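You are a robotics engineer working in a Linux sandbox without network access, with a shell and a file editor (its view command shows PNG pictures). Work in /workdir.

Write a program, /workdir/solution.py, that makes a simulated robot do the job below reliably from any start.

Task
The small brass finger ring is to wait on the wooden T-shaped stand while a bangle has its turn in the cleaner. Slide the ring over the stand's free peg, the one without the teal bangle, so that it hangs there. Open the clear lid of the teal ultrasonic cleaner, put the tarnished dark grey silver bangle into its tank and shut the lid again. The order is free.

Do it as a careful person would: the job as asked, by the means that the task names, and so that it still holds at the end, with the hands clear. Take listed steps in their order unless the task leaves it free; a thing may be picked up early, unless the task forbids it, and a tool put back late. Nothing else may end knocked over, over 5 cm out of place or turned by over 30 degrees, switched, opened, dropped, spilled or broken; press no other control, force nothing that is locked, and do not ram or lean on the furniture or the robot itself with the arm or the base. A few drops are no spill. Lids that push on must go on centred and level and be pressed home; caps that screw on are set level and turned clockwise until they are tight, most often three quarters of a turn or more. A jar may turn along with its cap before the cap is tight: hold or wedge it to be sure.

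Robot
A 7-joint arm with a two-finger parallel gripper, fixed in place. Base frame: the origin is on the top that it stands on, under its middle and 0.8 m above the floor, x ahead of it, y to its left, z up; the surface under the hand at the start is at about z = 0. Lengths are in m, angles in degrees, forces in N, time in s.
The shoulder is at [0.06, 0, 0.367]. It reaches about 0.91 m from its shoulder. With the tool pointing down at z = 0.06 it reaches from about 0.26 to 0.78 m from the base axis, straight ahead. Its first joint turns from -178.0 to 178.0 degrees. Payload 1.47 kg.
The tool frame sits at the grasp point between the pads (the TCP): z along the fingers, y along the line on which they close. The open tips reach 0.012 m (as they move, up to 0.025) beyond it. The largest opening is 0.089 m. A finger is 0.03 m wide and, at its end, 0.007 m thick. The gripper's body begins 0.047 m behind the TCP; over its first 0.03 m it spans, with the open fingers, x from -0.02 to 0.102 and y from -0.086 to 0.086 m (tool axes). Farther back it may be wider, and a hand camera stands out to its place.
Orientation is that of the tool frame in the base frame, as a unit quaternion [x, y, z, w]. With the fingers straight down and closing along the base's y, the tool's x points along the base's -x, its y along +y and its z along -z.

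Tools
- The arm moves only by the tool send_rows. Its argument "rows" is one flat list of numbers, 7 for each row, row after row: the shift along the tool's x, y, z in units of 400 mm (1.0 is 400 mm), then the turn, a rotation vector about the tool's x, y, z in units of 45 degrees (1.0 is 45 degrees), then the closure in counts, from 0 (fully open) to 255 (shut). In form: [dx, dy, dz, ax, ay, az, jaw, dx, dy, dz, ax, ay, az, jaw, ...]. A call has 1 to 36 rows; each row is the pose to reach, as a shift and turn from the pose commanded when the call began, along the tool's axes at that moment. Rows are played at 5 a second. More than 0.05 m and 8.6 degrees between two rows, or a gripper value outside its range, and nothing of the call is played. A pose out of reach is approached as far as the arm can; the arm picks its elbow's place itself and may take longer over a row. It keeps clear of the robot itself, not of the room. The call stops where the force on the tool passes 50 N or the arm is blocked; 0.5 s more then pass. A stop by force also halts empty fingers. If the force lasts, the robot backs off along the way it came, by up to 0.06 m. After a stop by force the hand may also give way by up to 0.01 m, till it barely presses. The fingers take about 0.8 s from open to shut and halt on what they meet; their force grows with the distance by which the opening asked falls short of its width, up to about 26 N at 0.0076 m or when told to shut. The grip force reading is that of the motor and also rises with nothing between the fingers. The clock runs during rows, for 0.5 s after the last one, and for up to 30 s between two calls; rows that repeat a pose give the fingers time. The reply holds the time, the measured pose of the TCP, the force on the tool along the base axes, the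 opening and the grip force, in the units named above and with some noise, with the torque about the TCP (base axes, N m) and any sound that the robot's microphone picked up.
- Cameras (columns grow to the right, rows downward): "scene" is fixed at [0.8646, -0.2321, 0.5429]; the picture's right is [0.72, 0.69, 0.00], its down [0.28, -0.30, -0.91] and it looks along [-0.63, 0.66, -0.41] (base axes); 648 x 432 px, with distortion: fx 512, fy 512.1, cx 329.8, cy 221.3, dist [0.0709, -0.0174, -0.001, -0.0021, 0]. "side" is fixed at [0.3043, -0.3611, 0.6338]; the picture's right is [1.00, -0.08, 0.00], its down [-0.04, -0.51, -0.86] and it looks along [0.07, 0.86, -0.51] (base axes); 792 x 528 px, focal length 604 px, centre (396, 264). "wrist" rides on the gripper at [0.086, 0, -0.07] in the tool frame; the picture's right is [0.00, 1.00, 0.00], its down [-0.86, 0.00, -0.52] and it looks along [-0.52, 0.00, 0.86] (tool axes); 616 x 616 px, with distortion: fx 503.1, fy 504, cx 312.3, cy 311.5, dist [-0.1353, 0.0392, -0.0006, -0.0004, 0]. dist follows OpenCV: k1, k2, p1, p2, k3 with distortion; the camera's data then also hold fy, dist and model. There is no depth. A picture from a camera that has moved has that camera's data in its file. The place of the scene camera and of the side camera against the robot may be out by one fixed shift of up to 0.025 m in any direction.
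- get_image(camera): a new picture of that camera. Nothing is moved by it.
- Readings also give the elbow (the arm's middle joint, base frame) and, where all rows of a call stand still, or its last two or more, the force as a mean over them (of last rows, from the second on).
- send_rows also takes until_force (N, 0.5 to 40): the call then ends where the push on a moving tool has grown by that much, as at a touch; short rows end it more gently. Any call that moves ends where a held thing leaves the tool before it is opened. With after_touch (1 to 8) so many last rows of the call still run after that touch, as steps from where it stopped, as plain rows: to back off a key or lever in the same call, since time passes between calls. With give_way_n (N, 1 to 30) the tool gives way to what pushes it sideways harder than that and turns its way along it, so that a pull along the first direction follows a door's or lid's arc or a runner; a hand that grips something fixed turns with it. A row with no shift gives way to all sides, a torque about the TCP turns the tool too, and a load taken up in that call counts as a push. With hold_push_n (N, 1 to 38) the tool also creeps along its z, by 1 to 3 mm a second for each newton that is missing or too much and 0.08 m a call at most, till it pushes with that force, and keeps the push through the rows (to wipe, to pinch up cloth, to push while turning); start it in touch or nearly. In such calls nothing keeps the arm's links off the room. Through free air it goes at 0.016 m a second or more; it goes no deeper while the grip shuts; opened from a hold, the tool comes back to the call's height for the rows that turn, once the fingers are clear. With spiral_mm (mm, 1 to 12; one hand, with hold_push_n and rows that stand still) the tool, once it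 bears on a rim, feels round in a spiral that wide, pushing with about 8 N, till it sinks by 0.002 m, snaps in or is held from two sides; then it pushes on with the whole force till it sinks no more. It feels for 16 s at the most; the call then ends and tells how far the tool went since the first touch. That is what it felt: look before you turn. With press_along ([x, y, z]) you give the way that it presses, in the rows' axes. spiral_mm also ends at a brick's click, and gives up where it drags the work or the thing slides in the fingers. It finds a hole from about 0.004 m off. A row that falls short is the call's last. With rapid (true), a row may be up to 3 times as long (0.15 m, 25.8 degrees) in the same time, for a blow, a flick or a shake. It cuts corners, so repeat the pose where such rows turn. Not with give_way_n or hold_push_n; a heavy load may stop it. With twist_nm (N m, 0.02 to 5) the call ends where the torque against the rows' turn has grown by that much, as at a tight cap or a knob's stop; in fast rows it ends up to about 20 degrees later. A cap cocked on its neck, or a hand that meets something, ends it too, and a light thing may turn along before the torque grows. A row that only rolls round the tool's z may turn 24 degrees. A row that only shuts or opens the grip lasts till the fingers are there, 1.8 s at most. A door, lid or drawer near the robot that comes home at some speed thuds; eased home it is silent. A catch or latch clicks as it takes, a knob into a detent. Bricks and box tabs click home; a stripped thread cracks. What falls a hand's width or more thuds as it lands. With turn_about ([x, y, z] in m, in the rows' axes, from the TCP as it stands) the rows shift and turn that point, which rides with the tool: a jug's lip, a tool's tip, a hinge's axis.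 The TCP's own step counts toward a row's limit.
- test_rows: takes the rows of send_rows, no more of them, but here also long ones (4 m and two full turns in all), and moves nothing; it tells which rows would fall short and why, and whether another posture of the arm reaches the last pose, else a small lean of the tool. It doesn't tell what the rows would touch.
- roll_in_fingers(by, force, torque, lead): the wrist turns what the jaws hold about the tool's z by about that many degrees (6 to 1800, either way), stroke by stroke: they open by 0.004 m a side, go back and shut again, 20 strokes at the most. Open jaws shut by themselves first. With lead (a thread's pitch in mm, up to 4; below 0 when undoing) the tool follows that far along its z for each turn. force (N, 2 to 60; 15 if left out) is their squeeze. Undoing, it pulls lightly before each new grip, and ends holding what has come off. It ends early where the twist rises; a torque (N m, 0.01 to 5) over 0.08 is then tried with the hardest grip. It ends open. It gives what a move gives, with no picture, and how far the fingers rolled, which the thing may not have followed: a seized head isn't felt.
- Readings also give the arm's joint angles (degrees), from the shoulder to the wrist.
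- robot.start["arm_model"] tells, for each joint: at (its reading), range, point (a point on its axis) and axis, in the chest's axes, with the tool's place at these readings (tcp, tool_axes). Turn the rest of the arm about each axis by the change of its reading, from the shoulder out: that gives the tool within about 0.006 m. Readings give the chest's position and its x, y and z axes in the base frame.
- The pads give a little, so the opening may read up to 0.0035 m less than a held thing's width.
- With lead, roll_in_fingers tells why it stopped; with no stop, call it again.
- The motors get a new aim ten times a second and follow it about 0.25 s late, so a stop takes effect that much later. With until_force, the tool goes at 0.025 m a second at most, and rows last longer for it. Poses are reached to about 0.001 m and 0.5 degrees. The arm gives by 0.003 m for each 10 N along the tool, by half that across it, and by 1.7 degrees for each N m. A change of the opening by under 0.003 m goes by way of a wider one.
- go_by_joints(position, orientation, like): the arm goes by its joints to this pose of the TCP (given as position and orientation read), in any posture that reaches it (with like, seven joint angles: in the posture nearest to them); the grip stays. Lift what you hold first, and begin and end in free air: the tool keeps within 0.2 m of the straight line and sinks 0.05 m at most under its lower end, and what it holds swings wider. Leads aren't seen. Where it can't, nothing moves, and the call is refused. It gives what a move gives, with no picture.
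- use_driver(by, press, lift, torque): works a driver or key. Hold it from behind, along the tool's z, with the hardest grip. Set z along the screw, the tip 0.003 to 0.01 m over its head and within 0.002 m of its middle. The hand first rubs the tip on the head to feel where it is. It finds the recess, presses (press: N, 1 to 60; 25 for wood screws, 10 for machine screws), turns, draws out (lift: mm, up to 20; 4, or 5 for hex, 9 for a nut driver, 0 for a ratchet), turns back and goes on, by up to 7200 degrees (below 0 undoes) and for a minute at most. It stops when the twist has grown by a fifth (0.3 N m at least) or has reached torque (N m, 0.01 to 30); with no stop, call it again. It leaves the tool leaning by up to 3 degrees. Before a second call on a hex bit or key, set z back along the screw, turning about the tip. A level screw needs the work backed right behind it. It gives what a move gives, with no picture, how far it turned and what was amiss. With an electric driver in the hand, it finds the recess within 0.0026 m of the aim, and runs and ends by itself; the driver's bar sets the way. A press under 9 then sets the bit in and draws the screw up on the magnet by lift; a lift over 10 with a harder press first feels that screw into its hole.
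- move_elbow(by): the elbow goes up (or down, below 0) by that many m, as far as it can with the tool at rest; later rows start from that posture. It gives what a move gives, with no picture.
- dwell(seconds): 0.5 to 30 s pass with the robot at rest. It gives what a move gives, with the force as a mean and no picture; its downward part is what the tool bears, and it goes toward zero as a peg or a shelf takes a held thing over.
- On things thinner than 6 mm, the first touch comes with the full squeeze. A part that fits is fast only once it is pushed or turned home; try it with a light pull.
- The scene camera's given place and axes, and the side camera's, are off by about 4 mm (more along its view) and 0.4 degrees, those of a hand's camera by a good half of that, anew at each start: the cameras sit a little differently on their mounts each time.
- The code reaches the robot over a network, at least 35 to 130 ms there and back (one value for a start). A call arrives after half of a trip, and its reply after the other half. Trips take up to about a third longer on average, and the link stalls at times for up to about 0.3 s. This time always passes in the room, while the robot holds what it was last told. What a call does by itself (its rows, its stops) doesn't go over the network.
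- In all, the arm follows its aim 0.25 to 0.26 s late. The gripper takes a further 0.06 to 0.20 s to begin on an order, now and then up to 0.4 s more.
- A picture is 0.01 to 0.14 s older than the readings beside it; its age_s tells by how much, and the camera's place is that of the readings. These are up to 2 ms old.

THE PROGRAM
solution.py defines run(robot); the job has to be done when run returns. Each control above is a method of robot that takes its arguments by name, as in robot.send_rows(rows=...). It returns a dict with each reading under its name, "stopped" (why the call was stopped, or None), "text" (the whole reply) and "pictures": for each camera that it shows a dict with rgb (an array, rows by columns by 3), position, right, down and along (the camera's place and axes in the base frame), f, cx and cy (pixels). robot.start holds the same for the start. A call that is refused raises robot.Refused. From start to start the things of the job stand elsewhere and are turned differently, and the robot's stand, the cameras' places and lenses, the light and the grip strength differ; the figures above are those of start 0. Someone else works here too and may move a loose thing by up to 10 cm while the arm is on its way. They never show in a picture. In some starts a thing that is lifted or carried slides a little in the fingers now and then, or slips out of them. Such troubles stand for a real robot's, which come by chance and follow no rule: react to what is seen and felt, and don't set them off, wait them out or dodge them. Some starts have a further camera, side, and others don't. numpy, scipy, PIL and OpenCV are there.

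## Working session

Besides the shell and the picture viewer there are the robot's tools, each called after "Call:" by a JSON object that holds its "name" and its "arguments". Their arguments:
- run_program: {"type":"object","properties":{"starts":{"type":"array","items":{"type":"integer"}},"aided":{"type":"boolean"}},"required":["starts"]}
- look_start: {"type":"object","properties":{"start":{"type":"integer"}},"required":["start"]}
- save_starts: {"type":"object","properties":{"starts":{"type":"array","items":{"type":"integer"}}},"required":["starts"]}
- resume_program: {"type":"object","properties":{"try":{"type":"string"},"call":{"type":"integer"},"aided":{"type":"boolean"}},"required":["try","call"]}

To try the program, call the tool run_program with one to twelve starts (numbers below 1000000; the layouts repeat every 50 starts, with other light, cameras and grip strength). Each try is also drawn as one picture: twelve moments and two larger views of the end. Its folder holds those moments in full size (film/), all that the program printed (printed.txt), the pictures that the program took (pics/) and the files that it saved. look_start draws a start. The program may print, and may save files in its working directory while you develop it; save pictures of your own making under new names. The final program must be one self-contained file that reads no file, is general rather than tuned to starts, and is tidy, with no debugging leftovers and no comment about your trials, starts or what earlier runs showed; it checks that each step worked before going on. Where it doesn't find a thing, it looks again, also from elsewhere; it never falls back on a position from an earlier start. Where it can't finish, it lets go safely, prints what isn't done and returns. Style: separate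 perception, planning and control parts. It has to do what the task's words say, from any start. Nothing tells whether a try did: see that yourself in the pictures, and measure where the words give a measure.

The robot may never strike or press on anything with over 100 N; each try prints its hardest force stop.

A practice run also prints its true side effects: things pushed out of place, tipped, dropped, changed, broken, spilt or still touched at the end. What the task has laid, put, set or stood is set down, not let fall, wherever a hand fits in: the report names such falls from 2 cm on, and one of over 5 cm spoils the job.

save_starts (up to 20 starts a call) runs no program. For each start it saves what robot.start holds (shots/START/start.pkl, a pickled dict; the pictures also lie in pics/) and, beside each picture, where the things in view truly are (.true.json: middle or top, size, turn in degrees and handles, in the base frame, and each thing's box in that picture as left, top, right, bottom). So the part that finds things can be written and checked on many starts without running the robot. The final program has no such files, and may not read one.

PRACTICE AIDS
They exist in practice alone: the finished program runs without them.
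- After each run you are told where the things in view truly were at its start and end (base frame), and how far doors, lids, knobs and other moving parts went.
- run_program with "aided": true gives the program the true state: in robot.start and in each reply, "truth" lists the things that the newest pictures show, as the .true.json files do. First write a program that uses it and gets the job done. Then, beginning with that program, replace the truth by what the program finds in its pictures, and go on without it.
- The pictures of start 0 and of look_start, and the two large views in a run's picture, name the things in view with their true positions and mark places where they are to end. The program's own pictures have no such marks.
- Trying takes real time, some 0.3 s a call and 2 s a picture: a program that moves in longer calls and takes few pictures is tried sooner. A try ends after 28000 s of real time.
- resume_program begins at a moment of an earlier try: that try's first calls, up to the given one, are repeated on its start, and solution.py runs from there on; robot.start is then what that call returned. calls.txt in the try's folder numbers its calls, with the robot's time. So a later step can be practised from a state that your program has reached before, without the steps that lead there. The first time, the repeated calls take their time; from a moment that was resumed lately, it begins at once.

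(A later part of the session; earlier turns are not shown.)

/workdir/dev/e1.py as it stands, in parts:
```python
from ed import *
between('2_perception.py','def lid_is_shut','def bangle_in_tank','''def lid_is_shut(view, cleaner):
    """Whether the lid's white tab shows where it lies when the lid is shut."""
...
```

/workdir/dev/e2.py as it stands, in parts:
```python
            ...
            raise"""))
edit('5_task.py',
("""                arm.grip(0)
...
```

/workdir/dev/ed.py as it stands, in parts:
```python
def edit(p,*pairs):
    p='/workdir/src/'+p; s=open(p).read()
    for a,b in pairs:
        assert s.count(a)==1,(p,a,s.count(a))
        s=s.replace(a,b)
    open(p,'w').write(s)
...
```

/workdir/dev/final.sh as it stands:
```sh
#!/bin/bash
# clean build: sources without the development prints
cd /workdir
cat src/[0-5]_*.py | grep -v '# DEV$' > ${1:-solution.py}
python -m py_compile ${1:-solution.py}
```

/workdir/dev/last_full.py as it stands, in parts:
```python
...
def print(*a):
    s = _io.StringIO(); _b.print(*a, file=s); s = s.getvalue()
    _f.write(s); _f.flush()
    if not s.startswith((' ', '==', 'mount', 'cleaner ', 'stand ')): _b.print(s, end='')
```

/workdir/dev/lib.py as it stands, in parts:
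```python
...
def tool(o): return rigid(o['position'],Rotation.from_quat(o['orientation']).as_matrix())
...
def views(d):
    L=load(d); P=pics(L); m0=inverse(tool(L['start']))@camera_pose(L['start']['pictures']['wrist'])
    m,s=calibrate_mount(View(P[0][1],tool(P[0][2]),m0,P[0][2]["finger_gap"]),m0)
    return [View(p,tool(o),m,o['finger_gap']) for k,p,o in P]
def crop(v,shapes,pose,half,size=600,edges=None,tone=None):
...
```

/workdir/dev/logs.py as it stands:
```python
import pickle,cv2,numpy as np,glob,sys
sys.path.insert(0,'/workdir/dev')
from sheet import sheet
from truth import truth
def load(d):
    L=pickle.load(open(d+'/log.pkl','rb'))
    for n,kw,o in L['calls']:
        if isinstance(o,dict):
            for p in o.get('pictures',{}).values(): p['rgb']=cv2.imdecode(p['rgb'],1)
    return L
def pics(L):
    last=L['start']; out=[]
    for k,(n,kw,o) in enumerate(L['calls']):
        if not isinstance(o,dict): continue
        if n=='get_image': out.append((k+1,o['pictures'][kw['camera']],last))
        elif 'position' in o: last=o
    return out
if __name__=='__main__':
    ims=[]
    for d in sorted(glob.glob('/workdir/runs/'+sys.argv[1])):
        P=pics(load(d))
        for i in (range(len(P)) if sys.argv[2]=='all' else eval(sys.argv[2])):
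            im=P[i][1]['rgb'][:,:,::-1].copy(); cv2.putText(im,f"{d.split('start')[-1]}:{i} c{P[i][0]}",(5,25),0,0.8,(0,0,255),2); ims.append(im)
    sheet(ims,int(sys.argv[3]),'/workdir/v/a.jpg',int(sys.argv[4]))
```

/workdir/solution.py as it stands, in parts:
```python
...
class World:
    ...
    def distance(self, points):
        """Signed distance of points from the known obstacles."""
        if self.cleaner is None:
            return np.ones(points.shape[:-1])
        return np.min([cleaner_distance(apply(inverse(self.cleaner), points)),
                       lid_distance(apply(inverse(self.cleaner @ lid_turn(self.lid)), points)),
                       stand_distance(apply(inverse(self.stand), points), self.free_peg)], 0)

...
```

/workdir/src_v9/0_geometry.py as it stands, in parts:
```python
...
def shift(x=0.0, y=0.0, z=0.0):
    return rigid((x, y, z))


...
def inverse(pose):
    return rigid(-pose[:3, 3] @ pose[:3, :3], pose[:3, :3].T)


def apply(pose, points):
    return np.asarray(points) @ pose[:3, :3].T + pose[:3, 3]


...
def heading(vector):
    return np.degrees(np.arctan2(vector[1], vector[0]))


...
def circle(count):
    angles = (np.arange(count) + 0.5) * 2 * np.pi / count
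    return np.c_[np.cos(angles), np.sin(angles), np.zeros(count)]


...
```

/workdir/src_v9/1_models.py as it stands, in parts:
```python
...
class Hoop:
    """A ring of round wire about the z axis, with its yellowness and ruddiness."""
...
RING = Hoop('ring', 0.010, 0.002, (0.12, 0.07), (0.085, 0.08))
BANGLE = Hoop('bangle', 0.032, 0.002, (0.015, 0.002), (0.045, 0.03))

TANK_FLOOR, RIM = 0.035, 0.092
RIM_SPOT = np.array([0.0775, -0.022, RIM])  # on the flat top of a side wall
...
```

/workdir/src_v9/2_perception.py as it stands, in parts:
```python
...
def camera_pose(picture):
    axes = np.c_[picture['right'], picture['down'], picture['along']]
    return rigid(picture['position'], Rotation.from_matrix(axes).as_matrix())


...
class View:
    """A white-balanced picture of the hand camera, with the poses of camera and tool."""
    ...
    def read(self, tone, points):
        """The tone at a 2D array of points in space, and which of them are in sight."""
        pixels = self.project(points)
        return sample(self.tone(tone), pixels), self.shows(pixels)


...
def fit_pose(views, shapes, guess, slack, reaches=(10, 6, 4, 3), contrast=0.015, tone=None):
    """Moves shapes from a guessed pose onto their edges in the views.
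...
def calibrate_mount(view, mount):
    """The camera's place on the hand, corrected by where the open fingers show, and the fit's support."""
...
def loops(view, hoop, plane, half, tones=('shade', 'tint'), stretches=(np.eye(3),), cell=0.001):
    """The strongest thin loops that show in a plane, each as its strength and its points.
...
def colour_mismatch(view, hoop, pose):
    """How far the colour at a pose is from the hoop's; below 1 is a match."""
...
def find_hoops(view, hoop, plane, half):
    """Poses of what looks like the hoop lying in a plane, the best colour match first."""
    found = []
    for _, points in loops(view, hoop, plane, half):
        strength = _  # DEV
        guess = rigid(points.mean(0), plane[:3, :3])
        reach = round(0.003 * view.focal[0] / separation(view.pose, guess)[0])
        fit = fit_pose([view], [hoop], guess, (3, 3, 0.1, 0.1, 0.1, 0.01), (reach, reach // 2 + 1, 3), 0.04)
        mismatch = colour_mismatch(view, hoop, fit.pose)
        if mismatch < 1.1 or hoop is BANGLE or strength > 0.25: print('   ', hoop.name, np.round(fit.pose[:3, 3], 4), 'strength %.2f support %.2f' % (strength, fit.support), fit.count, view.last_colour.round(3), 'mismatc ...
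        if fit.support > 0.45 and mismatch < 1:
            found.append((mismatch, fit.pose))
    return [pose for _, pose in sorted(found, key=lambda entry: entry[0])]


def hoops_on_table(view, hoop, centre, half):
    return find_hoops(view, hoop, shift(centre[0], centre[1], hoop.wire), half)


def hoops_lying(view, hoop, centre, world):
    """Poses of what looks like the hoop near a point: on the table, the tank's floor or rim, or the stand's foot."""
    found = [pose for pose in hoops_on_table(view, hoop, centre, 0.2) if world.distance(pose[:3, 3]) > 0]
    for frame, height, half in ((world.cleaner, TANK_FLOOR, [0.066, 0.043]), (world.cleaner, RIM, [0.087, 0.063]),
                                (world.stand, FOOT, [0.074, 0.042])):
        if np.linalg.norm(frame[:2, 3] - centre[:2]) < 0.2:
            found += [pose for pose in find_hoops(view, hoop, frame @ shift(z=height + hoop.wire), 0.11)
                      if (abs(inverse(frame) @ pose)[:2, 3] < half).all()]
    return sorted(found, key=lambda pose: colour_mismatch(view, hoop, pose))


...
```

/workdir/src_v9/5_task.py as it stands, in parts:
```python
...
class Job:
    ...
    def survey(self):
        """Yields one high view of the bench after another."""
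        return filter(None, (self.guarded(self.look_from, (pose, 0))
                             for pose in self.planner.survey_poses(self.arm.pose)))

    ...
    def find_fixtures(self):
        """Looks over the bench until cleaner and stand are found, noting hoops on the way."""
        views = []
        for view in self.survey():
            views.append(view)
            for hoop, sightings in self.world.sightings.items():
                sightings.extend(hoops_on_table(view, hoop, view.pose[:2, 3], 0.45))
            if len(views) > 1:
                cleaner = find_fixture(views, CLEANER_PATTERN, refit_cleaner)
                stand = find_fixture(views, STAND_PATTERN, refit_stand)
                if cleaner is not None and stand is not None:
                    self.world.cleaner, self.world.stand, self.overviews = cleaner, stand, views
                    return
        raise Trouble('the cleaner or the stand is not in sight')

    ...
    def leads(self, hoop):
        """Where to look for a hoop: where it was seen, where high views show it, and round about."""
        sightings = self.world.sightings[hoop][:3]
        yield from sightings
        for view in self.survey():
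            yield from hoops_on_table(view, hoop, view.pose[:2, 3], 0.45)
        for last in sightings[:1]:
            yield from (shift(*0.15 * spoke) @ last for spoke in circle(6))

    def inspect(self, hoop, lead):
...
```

```bash
cd /workdir && head -40 runs/048_start213/dev.txt | cut -c1-170; echo ......; sed -n '/== load_bangle/,$p' runs/048_start216/dev.txt | grep -v "trim\|bangle \[" | cut -c1-170; echo; grep -n "fall\|drop\|fell" runs/036_start30/printed.txt runs/048_start216/*.txt | head
```

```text
== get_bearings
    travel [ 443.2 -103.9  414.1] [-179.9  -40.1  -15.1] [-15. -44.  -0. 157.   0.  27.  -0.] legs 2
   [refused] go_by_joints it found no way there; nothing moved
    travel [ 443.2 -103.9  414.1] [-179.9  -40.1  -15.1] [-15. -44.  -0. 157.   0.  27.  -0.] legs 2
   [refused] go_by_joints it found no way there; nothing moved
    travel [ 443.2 -103.9  414.1] [-179.9  -40.1  -15.1] [-15. -44.  -0. 157.   0.  27.  -0.] legs 4
   [refused] go_by_joints it found no way there; nothing moved
look_from: there is no clear way to where the hand has to go
    travel [ 340.1 -281.7  414.1] [-179.9  -40.1  -45.1] [-45. -44.  -0. 157.   0.  27.  -0.] legs 2
   [refused] go_by_joints it found no way there; nothing moved
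    travel [ 340.1 -281.7  414.1] [-179.9  -40.1  -45.1] [-45. -44.  -0. 157.   0.  27.  -0.] legs 1
mount [ 3.1  0.4 -7. ] [ 0.  0. -0.] 0.7
    travel [ 445.4 -101.3  407.2] [-179.9  -40.1  -15.1] [-15. -43.   0. 157.  -0.  26.   1.] legs 1
    ring [0.5799 0.1    0.002 ] strength 0.91 support 1.00 96 [0.084 0.04 ] mismatch 0.57
    travel [ 343.3 -280.5  407.2] [-179.9  -40.1  -45.1] [-45. -43.   0. 157.  -0.  26.   1.] legs 1
pattern [0.29]
   fixture [426.8 -79.8   0. ] [  0.   0. 120.] 0.0 278
   fixture [426.8 -79.8   0. ] [  0.   0. -60.] 0.0 325
pattern [0.25]
   fixture [ 448.2 -258.7    0.1] [  0.2  -0.3 -16.9] 0.03 494
   fixture [ 455.3 -251.6    0.2] [  0.5  -0.  167.2] 0.04 525
    travel [444.2 105.  407.2] [-179.9  -40.1   14.9] [ 15. -43.   0. 157.  -0.  26.   1.] legs 1
    ring [0.5798 0.1022 0.002 ] strength 0.90 support 1.00 96 [0.079 0.043] mismatch 0.59
    bangle [0.4999 0.145  0.002 ] strength 0.38 support 0.99 96 [0.022 0.009] mismatch 0.28
pattern [0.69 0.31 0.29]
   fixture [511.2 360.1   0. ] [  -0.    -0.  -179.5] 0.66 134
   fixture [511.2 360.2  -0. ] [ 0.  -0.   0.3] 0.87 163
pattern []
    travel [ 165.2 -384.6  407.2] [-179.9  -40.1  -75.1] [-75. -43.   0. 157.  -0.  26.   1.] legs 2
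   [refused] go_by_joints it found no way there; nothing moved
    travel [ 165.2 -384.6  407.2] [-179.9  -40.1  -75.1] [-75. -43.   0. 157.  -0.  26.   1.] legs 1
   [refused] go_by_joints it found no way there; nothing moved
    travel [ 165.2 -384.6  407.2] [-179.9  -40.1  -75.1] [-75. -43.   0. 157.  -0.  26.   1.] legs 2
   [refused] go_by_joints it found no way there; nothing moved
look_from: there is no clear way to where the hand has to go
    travel [340.1 283.1 407.2] [-179.9  -40.1   44.9] [ 45. -43.   0. 157.  -0.  26.   1.] legs 2
    ring [0.5799 0.1028 0.002 ] strength 0.91 support 1.00 96 [0.078 0.043] mismatch 0.60
    bangle [0.4999 0.146  0.002 ] strength 0.11 support 1.00 62 [0.021 0.01 ] mismatch 0.31
pattern [0.82 0.26 0.25 0.25]
   fixture [511.6 360.8  -0. ] [  -0.    -0.  -179.9] 0.6 311
......
== load_bangle
    travel [653.3  18.3 194.5] [179.9 -31.2  95.4] [ -12.   38.    4.   89.   31.   65. -120.] legs 2
    travel [656.1 -23.9 181.1] [179.9   3.8 -84.6] [-3. 34. -0. 95.  5. 52. 78.] legs 4
    reach (255, 0, 0.08, 0.068, True) cost 0.09
    travel [648.7  55.6 155.5] [-180.    0. -105.] [  7.  35.  -1.  98.   1.  47. 110.] legs 1
    touch [ 0.4 -0.   3.1] growth 0.0036
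    gripped 0.0677 9.8 [-0.4  0.1 -0.4]
      low 0.035 0 (0.1, 0.9) 6 room 0.012 doubt 0
   [stop] 126 send_rows stopped in row 9: the held thing left the tool; the commanded pose is now the measured one
load_bangle: stopped in row 9: the held thing left the tool; the commanded pose is now the measured one
check_hold: the bangle slipped out of the fingers
    travel [529.8 337.4 232.1] [179.9 -31.2  35.7] [ 36.  14.  -0. 130.  -0.   4.   0.] legs 3
  cleaner [560.4 360.2  -0.3] [-0.  -0.   0.1] support 0.81 325
    tank 0.31 [  6. -17.  37.]
== shut_lid
    swings [(0, 15, 0.15), (0, 25, 0.169)]
    travel [553.8 454.1 298.8] [171.4 -14.8   2.3] [ 49.  39.  -2.  69. -16.  69.  52.] legs 2
    lid at -0.0 [-33.6  68.4  45.3 105.2  56.1  46.7 -57.8] [-0.1 -0.7  0. ]
    travel [559.2 324.8 237.3] [ 179.9  -13.2 -101.6] [ 38.  37.  -2.  78.  -8.  74. 140.] legs 4
  cleaner [560.3 359.2  -0.3] [-0. -0.  0.] support 0.94 318
    tab [-0.1 -0.1 -0.2] [ 0. -0.  0.] support 0.67 58 contrast 1.99
The job is done.
```

```bash
cd /workdir && cat dev/t31.py; head -30 runs/048_start213/calls.txt; cat dev/t46.py
```

```text
from lib import *
L=load('/workdir/runs/'+sys.argv[1])
for k in eval(sys.argv[2]):
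    n,kw,o=L['calls'][k-1]
    if isinstance(o,dict) and 'position' in o:
        print(k,n,{a:b for a,b in kw.items() if a not in('rows','position','orientation','like')},len(kw.get('rows',[]))//7,fmt(tool(o)),'F',o['wrist_force'],'T',o['torque'],o['finger_gap'],(o['stopped'] or '')[:60])
1 1.8 s go_by_joints
2 4.6 s go_by_joints
3 5.8 s dwell
4 5.8 s get_image
5 7.4 s go_by_joints
6 8.5 s dwell
7 8.6 s get_image
8 12.9 s go_by_joints
9 14.0 s dwell
10 14.1 s get_image
11 20.7 s go_by_joints
12 21.8 s dwell
13 21.9 s get_image
14 28.3 s go_by_joints
15 30.0 s go_by_joints
16 32.1 s go_by_joints
17 33.9 s go_by_joints
18 34.9 s dwell
19 35.0 s get_image
20 47.9 s go_by_joints
21 49.6 s go_by_joints
22 51.3 s go_by_joints
23 52.4 s dwell
24 52.5 s get_image
25 55.7 s send_rows
26 58.2 s go_by_joints
27 60.0 s go_by_joints
28 61.9 s go_by_joints
29 63.7 s go_by_joints
30 64.9 s send_rows
from lib import *
import pickle,re,collections
cnt=collections.Counter()
for d in sorted(glob.glob('/workdir/runs/04[1-6]_*'))[int(sys.argv[1])::2]:
    L=pickle.load(open(d+'/log.pkl','rb')); kin=Kinematics(L['start'])
    m=re.search(r'  cleaner \[ *([\d.]+)',open(d+'/dev.txt').read())
    if not m: continue
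    w=World(); w.cleaner=shift(float(m.group(1))/1000,.36); w.stand=w.cleaner@shift(-.17,.081,.0017)@turn('y',1.4); w.lid=98; w.free_peg=PEG_X
    pl=Planner(kin,w,NOM); C=L['calls']
    goals={'stand':[(at_stand(w.stand @ turn('z', yaw), 0, -0.13, 0.26, roll=-90), abs(yaw)) for yaw in (0, -15, 15, -30, 30)],
           'cleaner':list(pl.viewpoints(apply(w.cleaner,[0,0,.1]),0.24,[0,0,1])), 'table':list(pl.viewpoints(np.array([.55,.1,0]),0.3,[0,0,1]))}
    ends={k:pl.ranked(g,kin.EASY,WIDE_OPEN)[0][1] for k,g in goals.items()}
    for i in range(1,len(C)):
        if C[i][0]=='go_by_joints' and C[i-1][0]=='send_rows' and isinstance(C[i-1][2],dict):
            o=C[i-1][2]; p=np.array(o['joint angles']); gap=round(o['finger_gap'],3)
            r0=pl.travel_room(p,gap)
            if r0<0.003: cnt['skipped']+=1; continue
            for k,e in ends.items():
                ok=pl.route(p,e,gap,60) is not None; cnt[k,ok]+=1
                if not ok: print(d[-14:],i,k,p,fmt(tool(o)),round(r0,3))
print(cnt)
```

```bash
cd /workdir && python - <<'E'
import glob,json,collections
names=collections.defaultdict(list)
for f in glob.glob('shots/*/pics/*.true.json'):
    d=json.load(open(f))
    items=d if isinstance(d,list) else d.get('things',d)
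    for t in items:
        n=t.get('name') if isinstance(t,dict) else t
        if any(k in n for k in ('bangle','ring','hoop','bracelet')) and 'earring' not in n:
            names[n].append((f.split('/')[1],t.get('middle'),t.get('size')))
for n,v in names.items(): print(n,len(v),v[:2])
E
ls shots | tr '\n' ' '; cat dev/t45.py; cat dev/t43.py
```

```text
grimy brass ring 105 [('3', None, [0.025, 0.025, 0.006]), ('3', None, [0.025, 0.025, 0.006])]
grimy silver bangle 105 [('3', None, [0.069, 0.069, 0.006]), ('3', None, [0.069, 0.069, 0.006])]
enamelled bangle 69 [('3', None, [0.066, 0.066, 0.006]), ('3', None, [0.066, 0.066, 0.006])]
wire hoop 30 [('8', None, [0.024, 0.02, 0.001]), ('8', None, [0.023, 0.02, 0.001])]
0 1 10 11 12 13 14 15 16 17 18 19 2 20 21 22 23 24 25 26 27 28 29 3 30 31 32 33 34 4 5 6 7 8 9 from lib import *
import pickle,io,contextlib,re
D=pickle.load(open('/tmp/survey.pkl','rb'))
gain=float(sys.argv[1]); only=eval(sys.argv[2]) if len(sys.argv)>2 else sorted(D)
bad=0; sc=[]; fs=[]; ts=[]
for n in only:
    V=[View(dict(a[0],rgb=np.clip(a[0]['rgb']*gain,0,255).astype(np.uint8)),*a[1:]) for a in D[n]]
    for k in range(2,len(V)+1):
        s=io.StringIO()
        with contextlib.redirect_stdout(s):
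            c=find_fixture(V[:k],CLEANER_PATTERN,refit_cleaner); st=find_fixture(V[:k],STAND_PATTERN,refit_stand)
        sup=[(float(l.split()[-2]),int(l.split()[-1])) for l in s.getvalue().splitlines() if 'fixture' in l]
        fs+=[a for a in sup if a[0]<=0.55 or a[1]<=150]
        if c is not None and st is not None: break
    ok=c is not None and st is not None and separation(c@shift(-0.17,0.08,0.0017),st)[0]<0.006 and abs(c[1,3]-0.36)<0.004 and abs(heading(c[:,0]))<3
    if ok: ts.append(sup[-1][0]); sc.append(float(re.findall(r'pattern \[([\d.]+)',s.getvalue())[-1]))
    if not ok or len(sup)>2: print(n,k,len(V),ok,sup, None if c is None else fmt(c), None if st is None else fmt(st))
print('gain',gain,'lowest scores',sorted(sc)[:5],'lowest true support',sorted(ts)[:4],'highest rejected',sorted(fs)[-5:])
# cache survey views of every logged start
from lib import *
import pickle,io,contextlib,os
out={}
for d in sorted(glob.glob('/workdir/runs/0[2-9]*_start*'),reverse=True):
    n=int(d.split('start')[-1])
    if n in out or not os.path.exists(d+'/log.pkl'): continue
    try:
        L=pickle.load(open(d+'/log.pkl','rb')); P=pics(L)[:7]
        for k,p,o in P: p['rgb']=cv2.imdecode(p['rgb'],1)
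        m0=inverse(tool(L['start']))@camera_pose(L['start']['pictures']['wrist'])
        m,s=calibrate_mount(View(P[0][1],tool(P[0][2]),m0,P[0][2]["finger_gap"]),m0)
        S=[]
        for k,p,o in P[1:]:
            if abs(o['position'][2]-0.415)>0.02: break
            S.append((p,tool(o),m,o['finger_gap']))
        if len(S)>1: out[n]=S
    except Exception as e: print(d,e)
pickle.dump(out,open('/tmp/survey.pkl','wb')); print(sorted((n,len(s)) for n,s in out.items()))
```

```bash
cd /workdir && grep -h -o "bangle \[[^]]*\] strength [0-9.]* support [0-9.]* [0-9]* \[[^]]*\] mismatch [0-9.]*" runs/0[34]*_start*/dev.txt | python -c "
import sys,re,collections
c=collections.defaultdict(list)
for l in sys.stdin:
    v=[float(x) for x in re.findall(r'-?\d+\.\d*|\d+',l)]
    x,y,z,st,su,n,ye,ru,mm=v[:9]
    if su>0.45 and mm<1 and (y>0.4 or x<0.2): c[(round(x,1),round(y,1))].append((x,y,st,su,n,mm))
for k,v in c.items(): print(k,len(v),v[:3])
"; grep -l "74.9\]" runs/0*_start*/dev.txt | head; grep -h "travel.* 7[45].[0-9]\] " runs/04*_start*/dev.txt | grep "40.1" | head -3
```

```text
(-0.1, 0.4) 1 [(-0.0989, 0.4475, 0.11, 0.79, 62.0, 0.67)]
runs/013_start2/dev.txt
runs/034_start13/dev.txt
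runs/037_start13/dev.txt
runs/045_start102/dev.txt
runs/046_start129/dev.txt
```

```bash
cd /workdir && grep -n "bangle \[-0.0989" runs/0*_start*/dev.txt | cut -c1-200; python - <<'E'
import sys; sys.path.insert(0,'dev')
from lib import *
import pickle
ims=[]
for d in ('runs/046_start156','runs/046_start129','runs/045_start102'):
    L=pickle.load(open(d+'/log.pkl','rb'))
    for k,p,o in pics(L):
        pos=np.array(o['position'])
        if abs(pos[2]-0.415)<0.02 and heading(pos-[0.06,0,0])>65:
            im=cv2.imdecode(p['rgb'],1) if p['rgb'].ndim<3 else p['rgb']
            ims.append(im[...,::-1]); print(d,k,pos); break
cv2.imwrite('v/a.jpg',np.hstack(ims[:2]))
E
```

```text
runs/030_start15/dev.txt:16:    bangle [-0.0989  0.4475  0.002 ] strength 0.11 support 0.79 62 [0.035 0.017] mismatch 0.67
runs/046_start156 18 [0.1612 0.3842 0.4176]
runs/046_start129 178 [0.1641 0.3853 0.4132]
runs/045_start102 147 [0.1623 0.3817 0.416 ]
```

View /workdir/v/a.jpg

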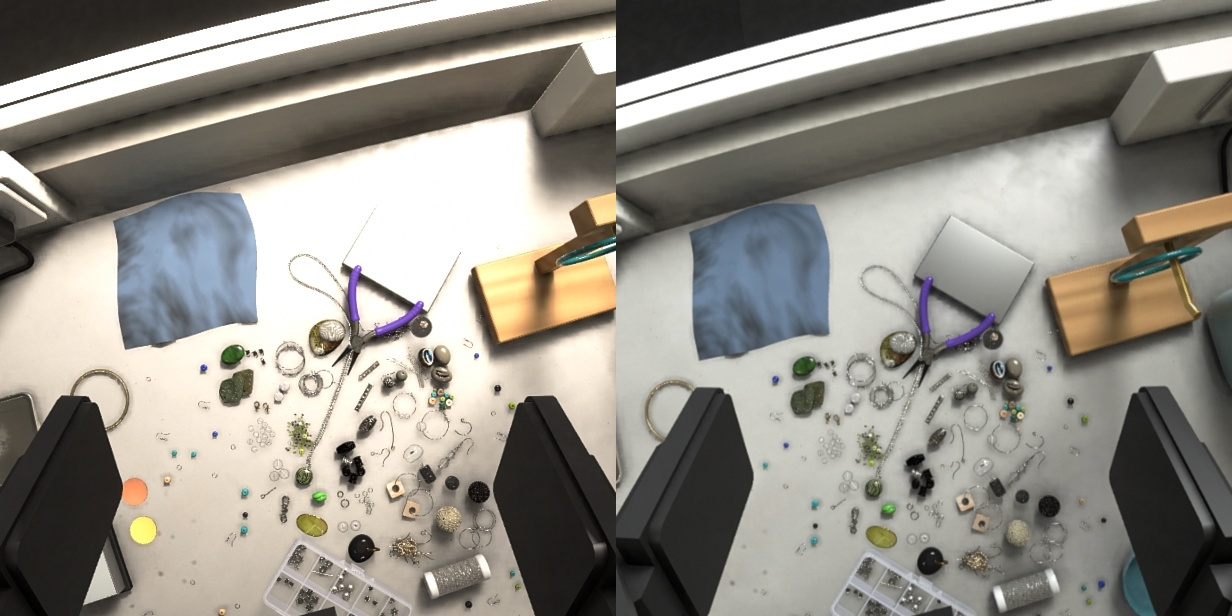

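```bash
cd /workdir/dev && cat lib.py | head -40; cat > t47.py <<'E'
from lib import *
import pickle,io,contextlib,os,re
def darkness(view,pose):
    sp=circle(96)
    rd=lambda r: view.read('light',apply(pose,sp*r)[None])
    (c,seen),(a,s2),(b,s3)=rd(BANGLE.radius),rd(BANGLE.radius-0.007),rd(BANGLE.radius+0.007)
    ok=(seen&s2&s3)
    if ok.sum()<10: return (np.nan,)*3
    r=c[ok]/np.maximum(a[ok],b[ok])
    return np.median(r),np.percentile(r,25),np.median(c[ok])
rows=[]
for d in sorted(glob.glob('/workdir/runs/0[34]*_start*'))[int(sys.argv[1])::int(sys.argv[2])]:
    if not os.path.exists(d+'/log.pkl'): continue
    try:
        L=pickle.load(open(d+'/log.pkl','rb')); P=pics(L)
        m0=inverse(tool(L['start']))@camera_pose(L['start']['pictures']['wrist'])
        S=[(k,p,o) for k,p,o in P if abs(o['position'][2]-0.415)<0.02]
        if not S: continue
        for k,p,o in S: p['rgb']=cv2.imdecode(p['rgb'],1) if p['rgb'].ndim<3 else p['rgb']
        m,s=calibrate_mount(View(S[0][1],tool(S[0][2]),m0,S[0][2]["finger_gap"]),m0)
        for k,p,o in S[1:]:
            v=View(p,tool(o),m,o['finger_gap'])
            with contextlib.redirect_stdout(io.StringIO()):
                C=[]
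                for st,pts in loops(v,BANGLE,shift(*v.pose[:2,3],0.002),0.45):
                    fit=fit_pose([v],[BANGLE],shift(*pts.mean(0)),(3,3,.1,.1,.1,.01),(3,2,3),0.04)
                    if fit.support>0.45: C.append((st,fit,colour_mismatch(v,BANGLE,fit.pose),v.last_colour))
            for st,fit,mm,col in C:
                rows.append((d.split('/')[-1],k,*fit.pose[:2,3],st,fit.support,fit.count,mm,*col,*darkness(v,fit.pose)))
    except Exception as e: print(d,repr(e))
pickle.dump(rows,open('/tmp/dark%s.pkl'%sys.argv[1],'wb'))
E
nproc; for i in 0 1; do timeout 560 python t47.py $i 2 & done; wait
```

```text
import sys,glob,time; sys.path.insert(0,'/workdir/dev')
from logs import *
for _f in sorted(glob.glob('/workdir/src/[0-4]_*.py')): exec(compile(open(_f).read(),_f,'exec'))
np.set_printoptions(precision=4,suppress=True,linewidth=170)
NOM=rigid([0.086,0,-0.07],Rotation.from_matrix(np.array([[0,1,0],[-0.856,0,-0.517],[-0.517,0,0.856]]).T).as_matrix())
def tool(o): return rigid(o['position'],Rotation.from_quat(o['orientation']).as_matrix())
def draw(v,shapes,pose,im=None,scale=1,col=(255,0,255)):
    if im is None: im=cv2.resize(v.rgb[:,:,::-1],None,fx=scale,fy=scale,interpolation=cv2.INTER_CUBIC)
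    for s in shapes:
        p,_=s.outline(inverse(pose)@v.pose)
        for u in (v.project(apply(pose,p))+.5)*scale-.5:
            if abs(u).max()<1e4: cv2.circle(im,tuple(np.round(u*16).astype(int)),10,col,-1,cv2.LINE_AA,4)
    return im
def fmt(P): return f"{np.round(P[:3,3]*1000,1)} {np.round(Rotation.from_matrix(P[:3,:3]).as_euler('xyz',degrees=True),2)}"
def views(d):
    L=load(d); P=pics(L); m0=inverse(tool(L['start']))@camera_pose(L['start']['pictures']['wrist'])
    m,s=calibrate_mount(View(P[0][1],tool(P[0][2]),m0,P[0][2]["finger_gap"]),m0)
    return [View(p,tool(o),m,o['finger_gap']) for k,p,o in P]
def crop(v,shapes,pose,half,size=600,edges=None,tone=None):
    u=v.project(pose[:3,3]); sc=size/(2*half); M=np.array([[sc,0,size/2-sc*u[0]],[0,sc,size/2-sc*u[1]]])
    im=cv2.warpAffine(v.rgb[:,:,::-1],M,(size,size),flags=cv2.INTER_CUBIC)
    for s in shapes:
        p,_=s.outline(inverse(pose)@v.pose)
        for q in v.project(apply(pose,p))@M[:,:2].T+M[:,2]: cv2.circle(im,tuple(np.round(q*16).astype(int)),20,(255,0,255),-1,cv2.LINE_AA,4)
        if edges:
            for q in find_edges(v,s,pose,edges,0.015,tone)[1]@M[:,:2].T+M[:,2]: cv2.circle(im,tuple(np.round(q*16).astype(int)),20,(0,255,0),-1,cv2.LINE_AA,4)
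    return im
2
/workdir/runs/032_start4 KeyError('wrist')
```

```bash
cd /workdir/dev && python - <<'E'
import pickle,numpy as np
R=pickle.load(open('/tmp/dark0.pkl','rb'))+pickle.load(open('/tmp/dark1.pkl','rb'))
A=np.array([r[2:] for r in R]); np.set_printoptions(precision=3,suppress=True,linewidth=170)
print('x y strength support count mismatch yellow ruddy med q25 abs')
dec=(A[:,0]<0.1)&(A[:,1]>0.3)
for r,a in zip([r for r,d in zip(R,dec) if d],A[dec]): print(r[:2],a)
T=A[~dec&(A[:,5]<1)]
print(len(T)); print(np.nanpercentile(T,[0,2,10,50,90,98,100],axis=0))
i=np.argsort(-T[:,8])[:8]; print(T[i])
print('other', len(A[~dec&(A[:,5]>=1)])); print(A[~dec&(A[:,5]>=1)][:8])
E
```

```text
x y strength support count mismatch yellow ruddy med q25 abs
('030_start15', 19) [-0.099  0.447  0.107  0.79  62.     0.666  0.035  0.017  0.639  0.588  0.557]
('045_start119', 205) [-0.052  0.448  0.151  0.932 59.     0.865  0.042  0.021  0.758  0.677  0.664]
('045_start119', 314) [-0.052  0.447  0.143  0.967 60.     0.909  0.042  0.023  0.711  0.657  0.614]
182
[[ 0.289 -0.043  0.109  0.875 61.     0.1    0.013  0.004  0.366  0.312  0.347]
 [ 0.39  -0.031  0.13   0.896 62.     0.105  0.013  0.005  0.402  0.329  0.351]
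 [ 0.442 -0.022  0.196  0.951 64.     0.137  0.017  0.006  0.418  0.36   0.376]
 [ 0.502  0.098  0.357  1.    96.     0.342  0.024  0.01   0.474  0.413  0.444]
 [ 0.618  0.261  0.507  1.    96.     0.466  0.03   0.014  0.534  0.469  0.512]
 [ 0.713  0.285  0.591  1.    96.     0.625  0.032  0.017  0.56   0.494  0.587]
 [ 0.815  0.334  0.622  1.    96.     0.703  0.035  0.021  0.584  0.523  0.599]]
[[ 0.589  0.096  0.144  0.953 64.     0.703  0.035  0.019  0.584  0.497  0.553]
 [ 0.401  0.284  0.152  1.    64.     0.131  0.015  0.006  0.568  0.516  0.529]
 [ 0.663  0.093  0.285  1.    96.     0.327  0.02   0.011  0.568  0.523  0.471]
 [ 0.684  0.114  0.261  0.979 96.     0.297  0.024  0.009  0.566  0.517  0.481]
 [ 0.452  0.261  0.315  1.    96.     0.172  0.02   0.006  0.556  0.479  0.509]
 [ 0.452  0.261  0.307  1.    96.     0.123  0.02   0.004  0.554  0.476  0.512]
 [ 0.453  0.26   0.325  1.    96.     0.153  0.018  0.006  0.552  0.474  0.522]
 [ 0.453  0.261  0.327  0.99  96.     0.1    0.018  0.004  0.55   0.472  0.521]]
other 0
[]
```

```bash
cd /workdir/dev && python - <<'E'
from ed import *
edit('1_models.py',
("""BANGLE = Hoop('bangle', 0.032, 0.002, (0.015, 0.002), (0.045, 0.03))
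""","""BANGLE = Hoop('bangle', 0.032, 0.002, (0.015, 0.002), (0.045, 0.03))
TARNISH = 0.61  # tarnished silver has less than this share of the table's brightness
"""))
edit('2_perception.py',
('''def hoops_lying(view, hoop, centre, world):''',
'''def paleness(view, hoop, pose):
    """The brightness of a hoop's wire as a share of that of the ground beside it."""
    light, seen = view.read('light', apply(pose, [circle(96) * (hoop.radius + out) for out in (0, -0.007, 0.007)]))
    shares = (light[0] / (light[1:].max(0) + 1e-3))[seen.all(0)]
    return np.median(shares) if len(shares) else 1.0


def hoops_in_overview(view, hoop, palest=TARNISH):
    """Poses of what looks like the hoop on the table in a high view; bangles that are too pale are left out."""
    return [pose for pose in hoops_on_table(view, hoop, view.pose[:2, 3], 0.45)
            if hoop is RING or paleness(view, hoop, pose) < palest]


def hoops_lying(view, hoop, centre, world):'''))
edit('5_task.py',
("sightings.extend(hoops_on_table(view, hoop, view.pose[:2, 3], 0.45))","sightings.extend(hoops_in_overview(view, hoop))"),
('''        sightings = self.world.sightings[hoop][:3]
        yield from sightings
        for view in self.survey():
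            yield from hoops_on_table(view, hoop, view.pose[:2, 3], 0.45)
        for last in sightings[:1]:
            yield from (shift(*0.15 * spoke) @ last for spoke in circle(6))
''','''        sightings, views = self.world.sightings[hoop][:3], []
        yield from sightings
        for view in self.survey():
            views.append(view)
            yield from hoops_in_overview(view, hoop)
        if sightings:
            yield from (shift(*0.15 * spoke) @ sightings[0] for spoke in circle(6))
        elif hoop is BANGLE:  # none shows as dark as it should: try the darkest ones
            for palest, view in itertools.product(TARNISH + np.array([0.04, 0.08]), views):
                yield from hoops_in_overview(view, hoop, palest)
'''))
E
cat > t48.py <<'E'
from lib import *
import pickle,io,contextlib
bad=0;n=0
for d in sorted(glob.glob('/workdir/runs/04[5-8]_*start*'))[int(sys.argv[1])::2]+(['/workdir/runs/030_start15'] if sys.argv[1]=='0' else []):
    L=pickle.load(open(d+'/log.pkl','rb')); P=pics(L)
    m0=inverse(tool(L['start']))@camera_pose(L['start']['pictures']['wrist'])
    S=[(k,p,o) for k,p,o in P if abs(o['position'][2]-0.415)<0.02]
    for k,p,o in S: p['rgb']=cv2.imdecode(p['rgb'],1) if p['rgb'].ndim<3 else p['rgb']
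    m,s=calibrate_mount(View(S[0][1],tool(S[0][2]),m0,S[0][2]["finger_gap"]),m0)
    for k,p,o in S[1:]:
        v=View(p,tool(o),m,o['finger_gap'])
        with contextlib.redirect_stdout(io.StringIO()):
            a=hoops_in_overview(v,BANGLE,9); b=[q for q in a if paleness(v,BANGLE,q)<TARNISH]
        n+=len(b)
        if len(a)!=len(b): print(d[-13:],k,'rejected',[(q[:2,3].round(3),round(float(paleness(v,BANGLE,q)),3)) for q in a])
print('kept',n)
E
for i in 0 1; do timeout 560 python t48.py $i & done; wait; cd ..; dev/final.sh /tmp/clean.py; python dev/lint.py /tmp/clean.py
```

```text
kept 27
/045_start119 205 rejected [(array([-0.052,  0.448]), 0.757)]
/045_start119 314 rejected [(array([-0.052,  0.447]), 0.71)]
s/030_start15 19 rejected [(array([-0.099,  0.447]), 0.639)]
kept 36
unused def run
```

```bash
cd /workdir && grep -o "  ring \[[^]]*\] strength [0-9.]* support [0-9.]* [0-9]* \[[^]]*\] mismatch [0-9.]*" runs/04[1-8]_start*/dev.txt | python -c "
import sys,re,collections
n=0
for l in sys.stdin:
    f,r=l.split(':',1)
    x,y,z,st,su,c,ye,ru,mm=[float(x) for x in re.findall(r'-?\d+\.\d*|\d+',r)][:9]
    n+=1
    if su>0.45 and mm<1 and st<0.35: print(f[5:-8],x,y,z,st,su,c,mm)
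print(n)
" | head -30; dev/final.sh; python dev/lint.py solution.py; grep -n "DEV\|print(" solution.py; wc -l solution.py; cp -r src src_v10
```

```text
041_start60 0.8497 0.3337 0.002 0.14 0.55 96.0 0.67
044_start13 0.3336 0.3311 0.0185 0.1 0.49 96.0 0.08
047_start129 0.8511 0.333 0.002 0.11 0.49 96.0 0.78
047_start177 0.5089 0.0424 0.002 0.16 1.0 47.0 0.33
948
unused def run
1703:            print(f'{action.__name__}: {trouble}')
1755:    print('Not done: ' + ', '.join(undone) if undone else 'The job is done.')
1755 solution.py
```

```bash
cd /workdir && for f in runs/04[1-8]_start*/dev.txt; do sed -n '1,/== open_lid/p' $f | grep -o "  \(ring\|bangle\) \[[^]]*\] strength [0-9.]* support [0-9.]* [0-9]* \[[^]]*\] mismatch [0-9.]*" | sed "s|^|$f:|"; done | python -c "
import sys,re,numpy as np
R=[]
for l in sys.stdin:
    f,r=l.split(':',1)
    x,y,z,st,su,c,ye,ru,mm=[float(x) for x in re.findall(r'-?\d+\.\d*|\d+',r)][:9]
    if su>0.45 and mm<1: R.append((su,r.split()[0],f[5:-8],x,y,st,c,mm))
R.sort(); print(len(R))
for r in R[:8]: print(r)
"; grep -n "  ring \[" runs/047_start129/dev.txt | head -5 | cut -c1-140; grep -n "  ring \[" runs/041_start60/dev.txt | head -5| cut -c1-140; grep -n "find_hoops\|hoops_on_table" src/*.py
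```

```text
512
(0.46, 'ring', '042_start13', 0.3531, 0.4209, 0.78, 96.0, 0.46)
(0.46, 'ring', '042_start13', 0.367, 0.4275, 0.84, 96.0, 0.43)
(0.47, 'ring', '042_start14', 0.4712, 0.4379, 0.63, 96.0, 0.14)
(0.47, 'ring', '044_start14', 0.4753, 0.4311, 0.65, 96.0, 0.14)
(0.48, 'ring', '042_start14', 0.4713, 0.4384, 0.63, 96.0, 0.15)
(0.48, 'ring', '042_start8', 0.3683, 0.4386, 0.7, 96.0, 0.29)
(0.48, 'ring', '042_start8', 0.3686, 0.4386, 0.69, 96.0, 0.28)
(0.48, 'ring', '044_start14', 0.4727, 0.4421, 0.61, 96.0, 0.16)
5:    ring [0.4102 0.0739 0.002 ] strength 1.06 support 1.00 96 [0.089 0.051] mismatch 0.43
6:    ring [0.8511 0.333  0.002 ] strength 0.11 support 0.49 96 [0.055 0.059] mismatch 0.78
34:    ring [0.4079 0.0749 0.002 ] strength 1.54 support 0.97 96 [0.129 0.068] mismatch 0.10
36:    ring [0.4079 0.0749 0.002 ] strength 1.59 support 0.98 96 [0.129 0.068] mismatch 0.10
37:    ring [0.4084 0.0735 0.002 ] strength 1.54 support 0.88 96 [0.12  0.062] mismatch 0.10
5:    ring [0.6812 0.2384 0.002 ] strength 1.01 support 1.00 96 [0.091 0.047] mismatch 0.44
6:    ring [0.8497 0.3337 0.002 ] strength 0.14 support 0.55 96 [0.064 0.06 ] mismatch 0.67
9:    ring [0.6815 0.2399 0.002 ] strength 1.11 support 1.00 96 [0.097 0.055] mismatch 0.33
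30:    ring [0.6808 0.2383 0.002 ] strength 1.59 support 0.95 96 [0.121 0.058] mismatch 0.15
32:    ring [0.6808 0.2383 0.002 ] strength 1.62 support 0.94 96 [0.121 0.058] mismatch 0.16
src/2_perception.py:254:def find_hoops(view, hoop, plane, half):
src/2_perception.py:269:def hoops_on_table(view, hoop, centre, half):
src/2_perception.py:270:    return find_hoops(view, hoop, shift(centre[0], centre[1], hoop.wire), half)
src/2_perception.py:282:    return [pose for pose in hoops_on_table(view, hoop, view.pose[:2, 3], 0.45)
src/2_perception.py:288:    found = [pose for pose in hoops_on_table(view, hoop, centre, 0.2) if world.distance(pose[:3, 3]) > 0]
src/2_perception.py:292:            found += [pose for pose in find_hoops(view, hoop, frame @ shift(z=height + hoop.wire), 0.11)
src/2_perception.py:346:    seen = [pose for pose in find_hoops(view, hoop, place, 0.07) if separation(pose, place)[0] < 0.01]
```

```bash
cd /workdir && grep -o "  \(ring\|bangle\) \[[^]]*\] strength [0-9.]* support [0-9.]* [0-9]* \[[^]]*\] mismatch [0-9.]*" runs/03[4-9]_start*/dev.txt runs/04[0-8]_start*/dev.txt | python -c "
import sys,re,numpy as np
R=[]
for l in sys.stdin:
    f,r=l.split(':',1)
    x,y,z,st,su,c,ye,ru,mm=[float(x) for x in re.findall(r'-?\d+\.\d*|\d+',r)][:9]
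    if su>0.45 and mm<1: R.append((round(su+st,2),r.split()[0],f[5:-8],x,y,z,st,su,c,mm))
R.sort(); print(len(R))
for r in R[:16]: print(*r)
"
```

```text
1919
0.58 ring 036_start60 0.3247 0.5652 0.002 0.11 0.47 96.0 0.73
0.59 ring 044_start13 0.3336 0.3311 0.0185 0.1 0.49 96.0 0.08
0.6 bangle 034_start3 0.5118 0.2465 0.002 0.12 0.48 96.0 0.62
0.6 ring 047_start129 0.8511 0.333 0.002 0.11 0.49 96.0 0.78
0.61 bangle 034_start3 0.5118 0.2465 0.002 0.13 0.48 96.0 0.62
0.62 ring 036_start30 0.3763 0.4054 0.02 0.14 0.48 96.0 0.61
0.62 ring 036_start60 0.8505 0.3326 0.002 0.12 0.5 96.0 0.69
0.63 ring 036_start30 0.3747 0.4072 0.0198 0.11 0.52 96.0 0.72
0.64 ring 037_start14 0.3048 0.4047 0.002 0.18 0.46 96.0 0.98
0.66 ring 038_start14 0.2957 0.3622 0.002 0.19 0.47 96.0 0.98
0.68 ring 037_start11 0.4969 0.3936 0.0182 0.14 0.54 96.0 0.15
0.68 ring 037_start11 0.4969 0.3936 0.0182 0.14 0.54 96.0 0.15
0.69 ring 037_start11 0.4969 0.393 0.0181 0.12 0.57 96.0 0.15
0.69 ring 037_start11 0.4969 0.393 0.0181 0.12 0.57 96.0 0.15
0.69 ring 041_start60 0.8497 0.3337 0.002 0.14 0.55 96.0 0.67
0.7 ring 040_start8 0.3021 0.3923 0.0201 0.23 0.47 96.0 0.12
```

```bash
cd /workdir/dev && python - <<'E'
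from ed import *
edit('2_perception.py',
('''def find_hoops(view, hoop, plane, half):
    """Poses of what looks like the hoop lying in a plane, the best colour match first."""
    found = []
    for _, points in loops(view, hoop, plane, half):
        strength = _  # DEV
''','''def find_hoops(view, hoop, plane, half, evidence=0.0):
    """Poses of what looks like the hoop lying in a plane, the best colour match first.

    evidence is the least that a loop's strength and the support of its edges have to add up to.
    """
    found = []
    for strength, points in loops(view, hoop, plane, half):
'''),
("if fit.support > 0.45 and mismatch < 1:","if fit.support > max(0.45, evidence - strength) and mismatch < 1:"),
('''def hoops_on_table(view, hoop, centre, half):
    return find_hoops(view, hoop, shift(centre[0], centre[1], hoop.wire), half)


''',''),
('''    return [pose for pose in hoops_on_table(view, hoop, view.pose[:2, 3], 0.45)
''','''    return [pose for pose in find_hoops(view, hoop, shift(*view.pose[:2, 3], hoop.wire), 0.45, evidence=0.75)
'''),
('''    found = [pose for pose in hoops_on_table(view, hoop, centre, 0.2) if world.distance(pose[:3, 3]) > 0]
''','''    table = shift(*centre[:2], hoop.wire)
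    found = [pose for pose in find_hoops(view, hoop, table, 0.2) if world.distance(pose[:3, 3]) > 0]
'''))
E
grep -n hoops_on_table ../src/*.py; cat > t49.py <<'E'
from lib import *
import pickle,io,contextlib
for d in sorted(glob.glob('/workdir/runs/04[78]_*start*'))[int(sys.argv[1])::2]:
    L=pickle.load(open(d+'/log.pkl','rb')); P=pics(L)
    m0=inverse(tool(L['start']))@camera_pose(L['start']['pictures']['wrist'])
    S=[(k,p,o) for k,p,o in P if abs(o['position'][2]-0.415)<0.02]
    for k,p,o in S: p['rgb']=cv2.imdecode(p['rgb'],1) if p['rgb'].ndim<3 else p['rgb']
    m,s=calibrate_mount(View(S[0][1],tool(S[0][2]),m0,S[0][2]["finger_gap"]),m0)
    out={RING:[],BANGLE:[]}
    for k,p,o in S[1:]:
        v=View(p,tool(o),m,o['finger_gap'])
        with contextlib.redirect_stdout(io.StringIO()):
            for h in out: out[h]+=[q[:2,3] for q in hoops_in_overview(v,h)]
    print(d[-8:],*[(len(q),len(q) and round(float(np.ptp(q,axis=0).max()),3)) for q in out.values()],end='; ')
E
for i in 0 1; do timeout 560 python t49.py $i & done; wait; cd ..; echo; dev/final.sh; python dev/lint.py solution.py; cp -r src/* src_v10/; python -c "import solution"; wc -l solution.py
```

```text
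start156 (1, 0.0) (1, 0.0); start167 (1, 0.0) (1, 0.0); start170 (2, 0.001) (1, 0.0); start174 (2, 0.0) (2, 0.0); start177 (2, 0.001) (1, 0.0); start182 (2, 0.001) (2, 0.001); start200 (2, 0.001) (2, 0.001); start205 (2, 0.001) (1, 0.0); start210 (2, 0.002) (1, 0.0); start216 (2, 0.001) (1, 0.0); start226 (2, 0.001) (1, 0.0); start233 (1, 0.0) (1, 0.0); start129 (1, 0.0) (1, 0.0); start165 (1, 0.0) (1, 0.0); start168 (2, 0.001) (2, 0.001); start171 (2, 0.454) (1, 0.0); start175 (2, 0.002) (2, 0.002); start178 (1, 0.0) (1, 0.0); start184 (1, 0.0) (1, 0.0); start203 (2, 0.001) (2, 0.0); start207 (2, 0.001) (2, 0.001); start213 (3, 0.003) (2, 0.001); start221 (2, 0.0) (1, 0.0); start230 (2, 0.001) (1, 0.0); 
unused def run
1755 solution.py
```

```bash
cd /workdir && grep -n "  ring \[\|^==\|slipped" runs/047_start171/dev.txt | cut -c1-130 | head -48
```

```text
1:== get_bearings
6:    ring [0.471  0.4106 0.002 ] strength 0.99 support 1.00 96 [0.092 0.051] mismatch 0.41
13:== open_lid
28:== hang_ring
33:    ring [0.4716 0.4089 0.002 ] strength 1.54 support 0.96 96 [0.128 0.068] mismatch 0.10
35:    ring [0.4716 0.4089 0.002 ] strength 1.59 support 0.97 96 [0.128 0.068] mismatch 0.10
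36:    ring [0.4704 0.4086 0.002 ] strength 1.54 support 0.85 96 [0.125 0.063] mismatch 0.10
39:    ring [0.4707 0.4087 0.002 ] strength 1.94 support 0.84 96 [0.141 0.074] mismatch 0.26
40:    ring [0.4708 0.4086 0.002 ] strength 1.93 support 0.73 96 [0.139 0.069] mismatch 0.22
46:check_hold: the ring slipped out of the fingers
55:    ring [0.475  0.4188 0.002 ] strength 1.56 support 1.00 96 [0.129 0.069] mismatch 0.10
57:    ring [0.475  0.4188 0.002 ] strength 1.59 support 1.00 96 [0.129 0.069] mismatch 0.10
58:    ring [0.4742 0.4185 0.002 ] strength 1.60 support 0.89 96 [0.122 0.065] mismatch 0.06
61:    ring [0.4743 0.4186 0.002 ] strength 1.91 support 0.84 96 [0.141 0.071] mismatch 0.25
62:    ring [0.4743 0.4188 0.002 ] strength 1.94 support 0.73 96 [0.142 0.07 ] mismatch 0.26
70:check_hold: the ring slipped out of the fingers
79:    ring [0.5776 0.2557 0.002 ] strength 1.57 support 1.00 96 [0.129 0.07 ] mismatch 0.10
81:    ring [0.5776 0.2557 0.002 ] strength 1.60 support 1.00 96 [0.129 0.07 ] mismatch 0.10
82:    ring [0.5766 0.2553 0.002 ] strength 1.57 support 0.83 96 [0.125 0.063] mismatch 0.10
85:    ring [0.577  0.2554 0.002 ] strength 1.82 support 0.88 96 [0.144 0.07 ] mismatch 0.28
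86:    ring [0.5769 0.2556 0.002 ] strength 1.74 support 0.78 96 [0.145 0.073] mismatch 0.30
92:check_hold: the ring slipped out of the fingers
101:    ring [0.5778 0.2564 0.002 ] strength 1.53 support 1.00 96 [0.125 0.068] mismatch 0.07
103:    ring [0.5778 0.2564 0.002 ] strength 1.54 support 1.00 96 [0.125 0.068] mismatch 0.07
104:    ring [0.5764 0.2559 0.002 ] strength 1.60 support 0.84 96 [0.126 0.063] mismatch 0.11
107:    ring [0.5767 0.2561 0.002 ] strength 1.80 support 0.88 96 [0.142 0.071] mismatch 0.26
108:    ring [0.5768 0.2564 0.002 ] strength 1.86 support 0.78 96 [0.142 0.072] mismatch 0.26
133:== load_bangle
152:check_hold: the bangle slipped out of the fingers
171:check_hold: the bangle slipped out of the fingers
193:== shut_lid
```

```bash
cd /workdir/dev && python - <<'E'
from lib import *
import pickle
d='/workdir/runs/047_start171'
L=pickle.load(open(d+'/log.pkl','rb')); P=pics(L)
m0=inverse(tool(L['start']))@camera_pose(L['start']['pictures']['wrist'])
S=[(k,p,o) for k,p,o in P if abs(o['position'][2]-0.415)<0.02]
for k,p,o in S: p['rgb']=cv2.imdecode(p['rgb'],1) if p['rgb'].ndim<3 else p['rgb']
m,s=calibrate_mount(View(S[0][1],tool(S[0][2]),m0,S[0][2]["finger_gap"]),m0)
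ims=[]
for k,p,o in S[1:]:
    v=View(p,tool(o),m,o['finger_gap']); print(k,o['position'])
    for q in hoops_in_overview(v,RING): print('  ->',q[:2,3]); ims.append(crop(v,[RING],q,40,400))
cv2.imwrite('../v/a.jpg',np.hstack(ims))
E
```

```text
8 [0.4424, -0.1046, 0.409]
11 [0.4435, 0.1004, 0.4087]
    ring [0.471  0.4106 0.002 ] strength 0.99 support 1.00 96 [0.092 0.051] mismatch 0.41
  -> [0.471  0.4106]
209 [0.4436, 0.1008, 0.4087]
    ring [ 0.7207 -0.0432  0.002 ] strength 0.21 support 0.69 96 [0.109 0.056] mismatch 0.22
  -> [ 0.7207 -0.0432]
212 [0.3421, 0.2786, 0.4086]
```

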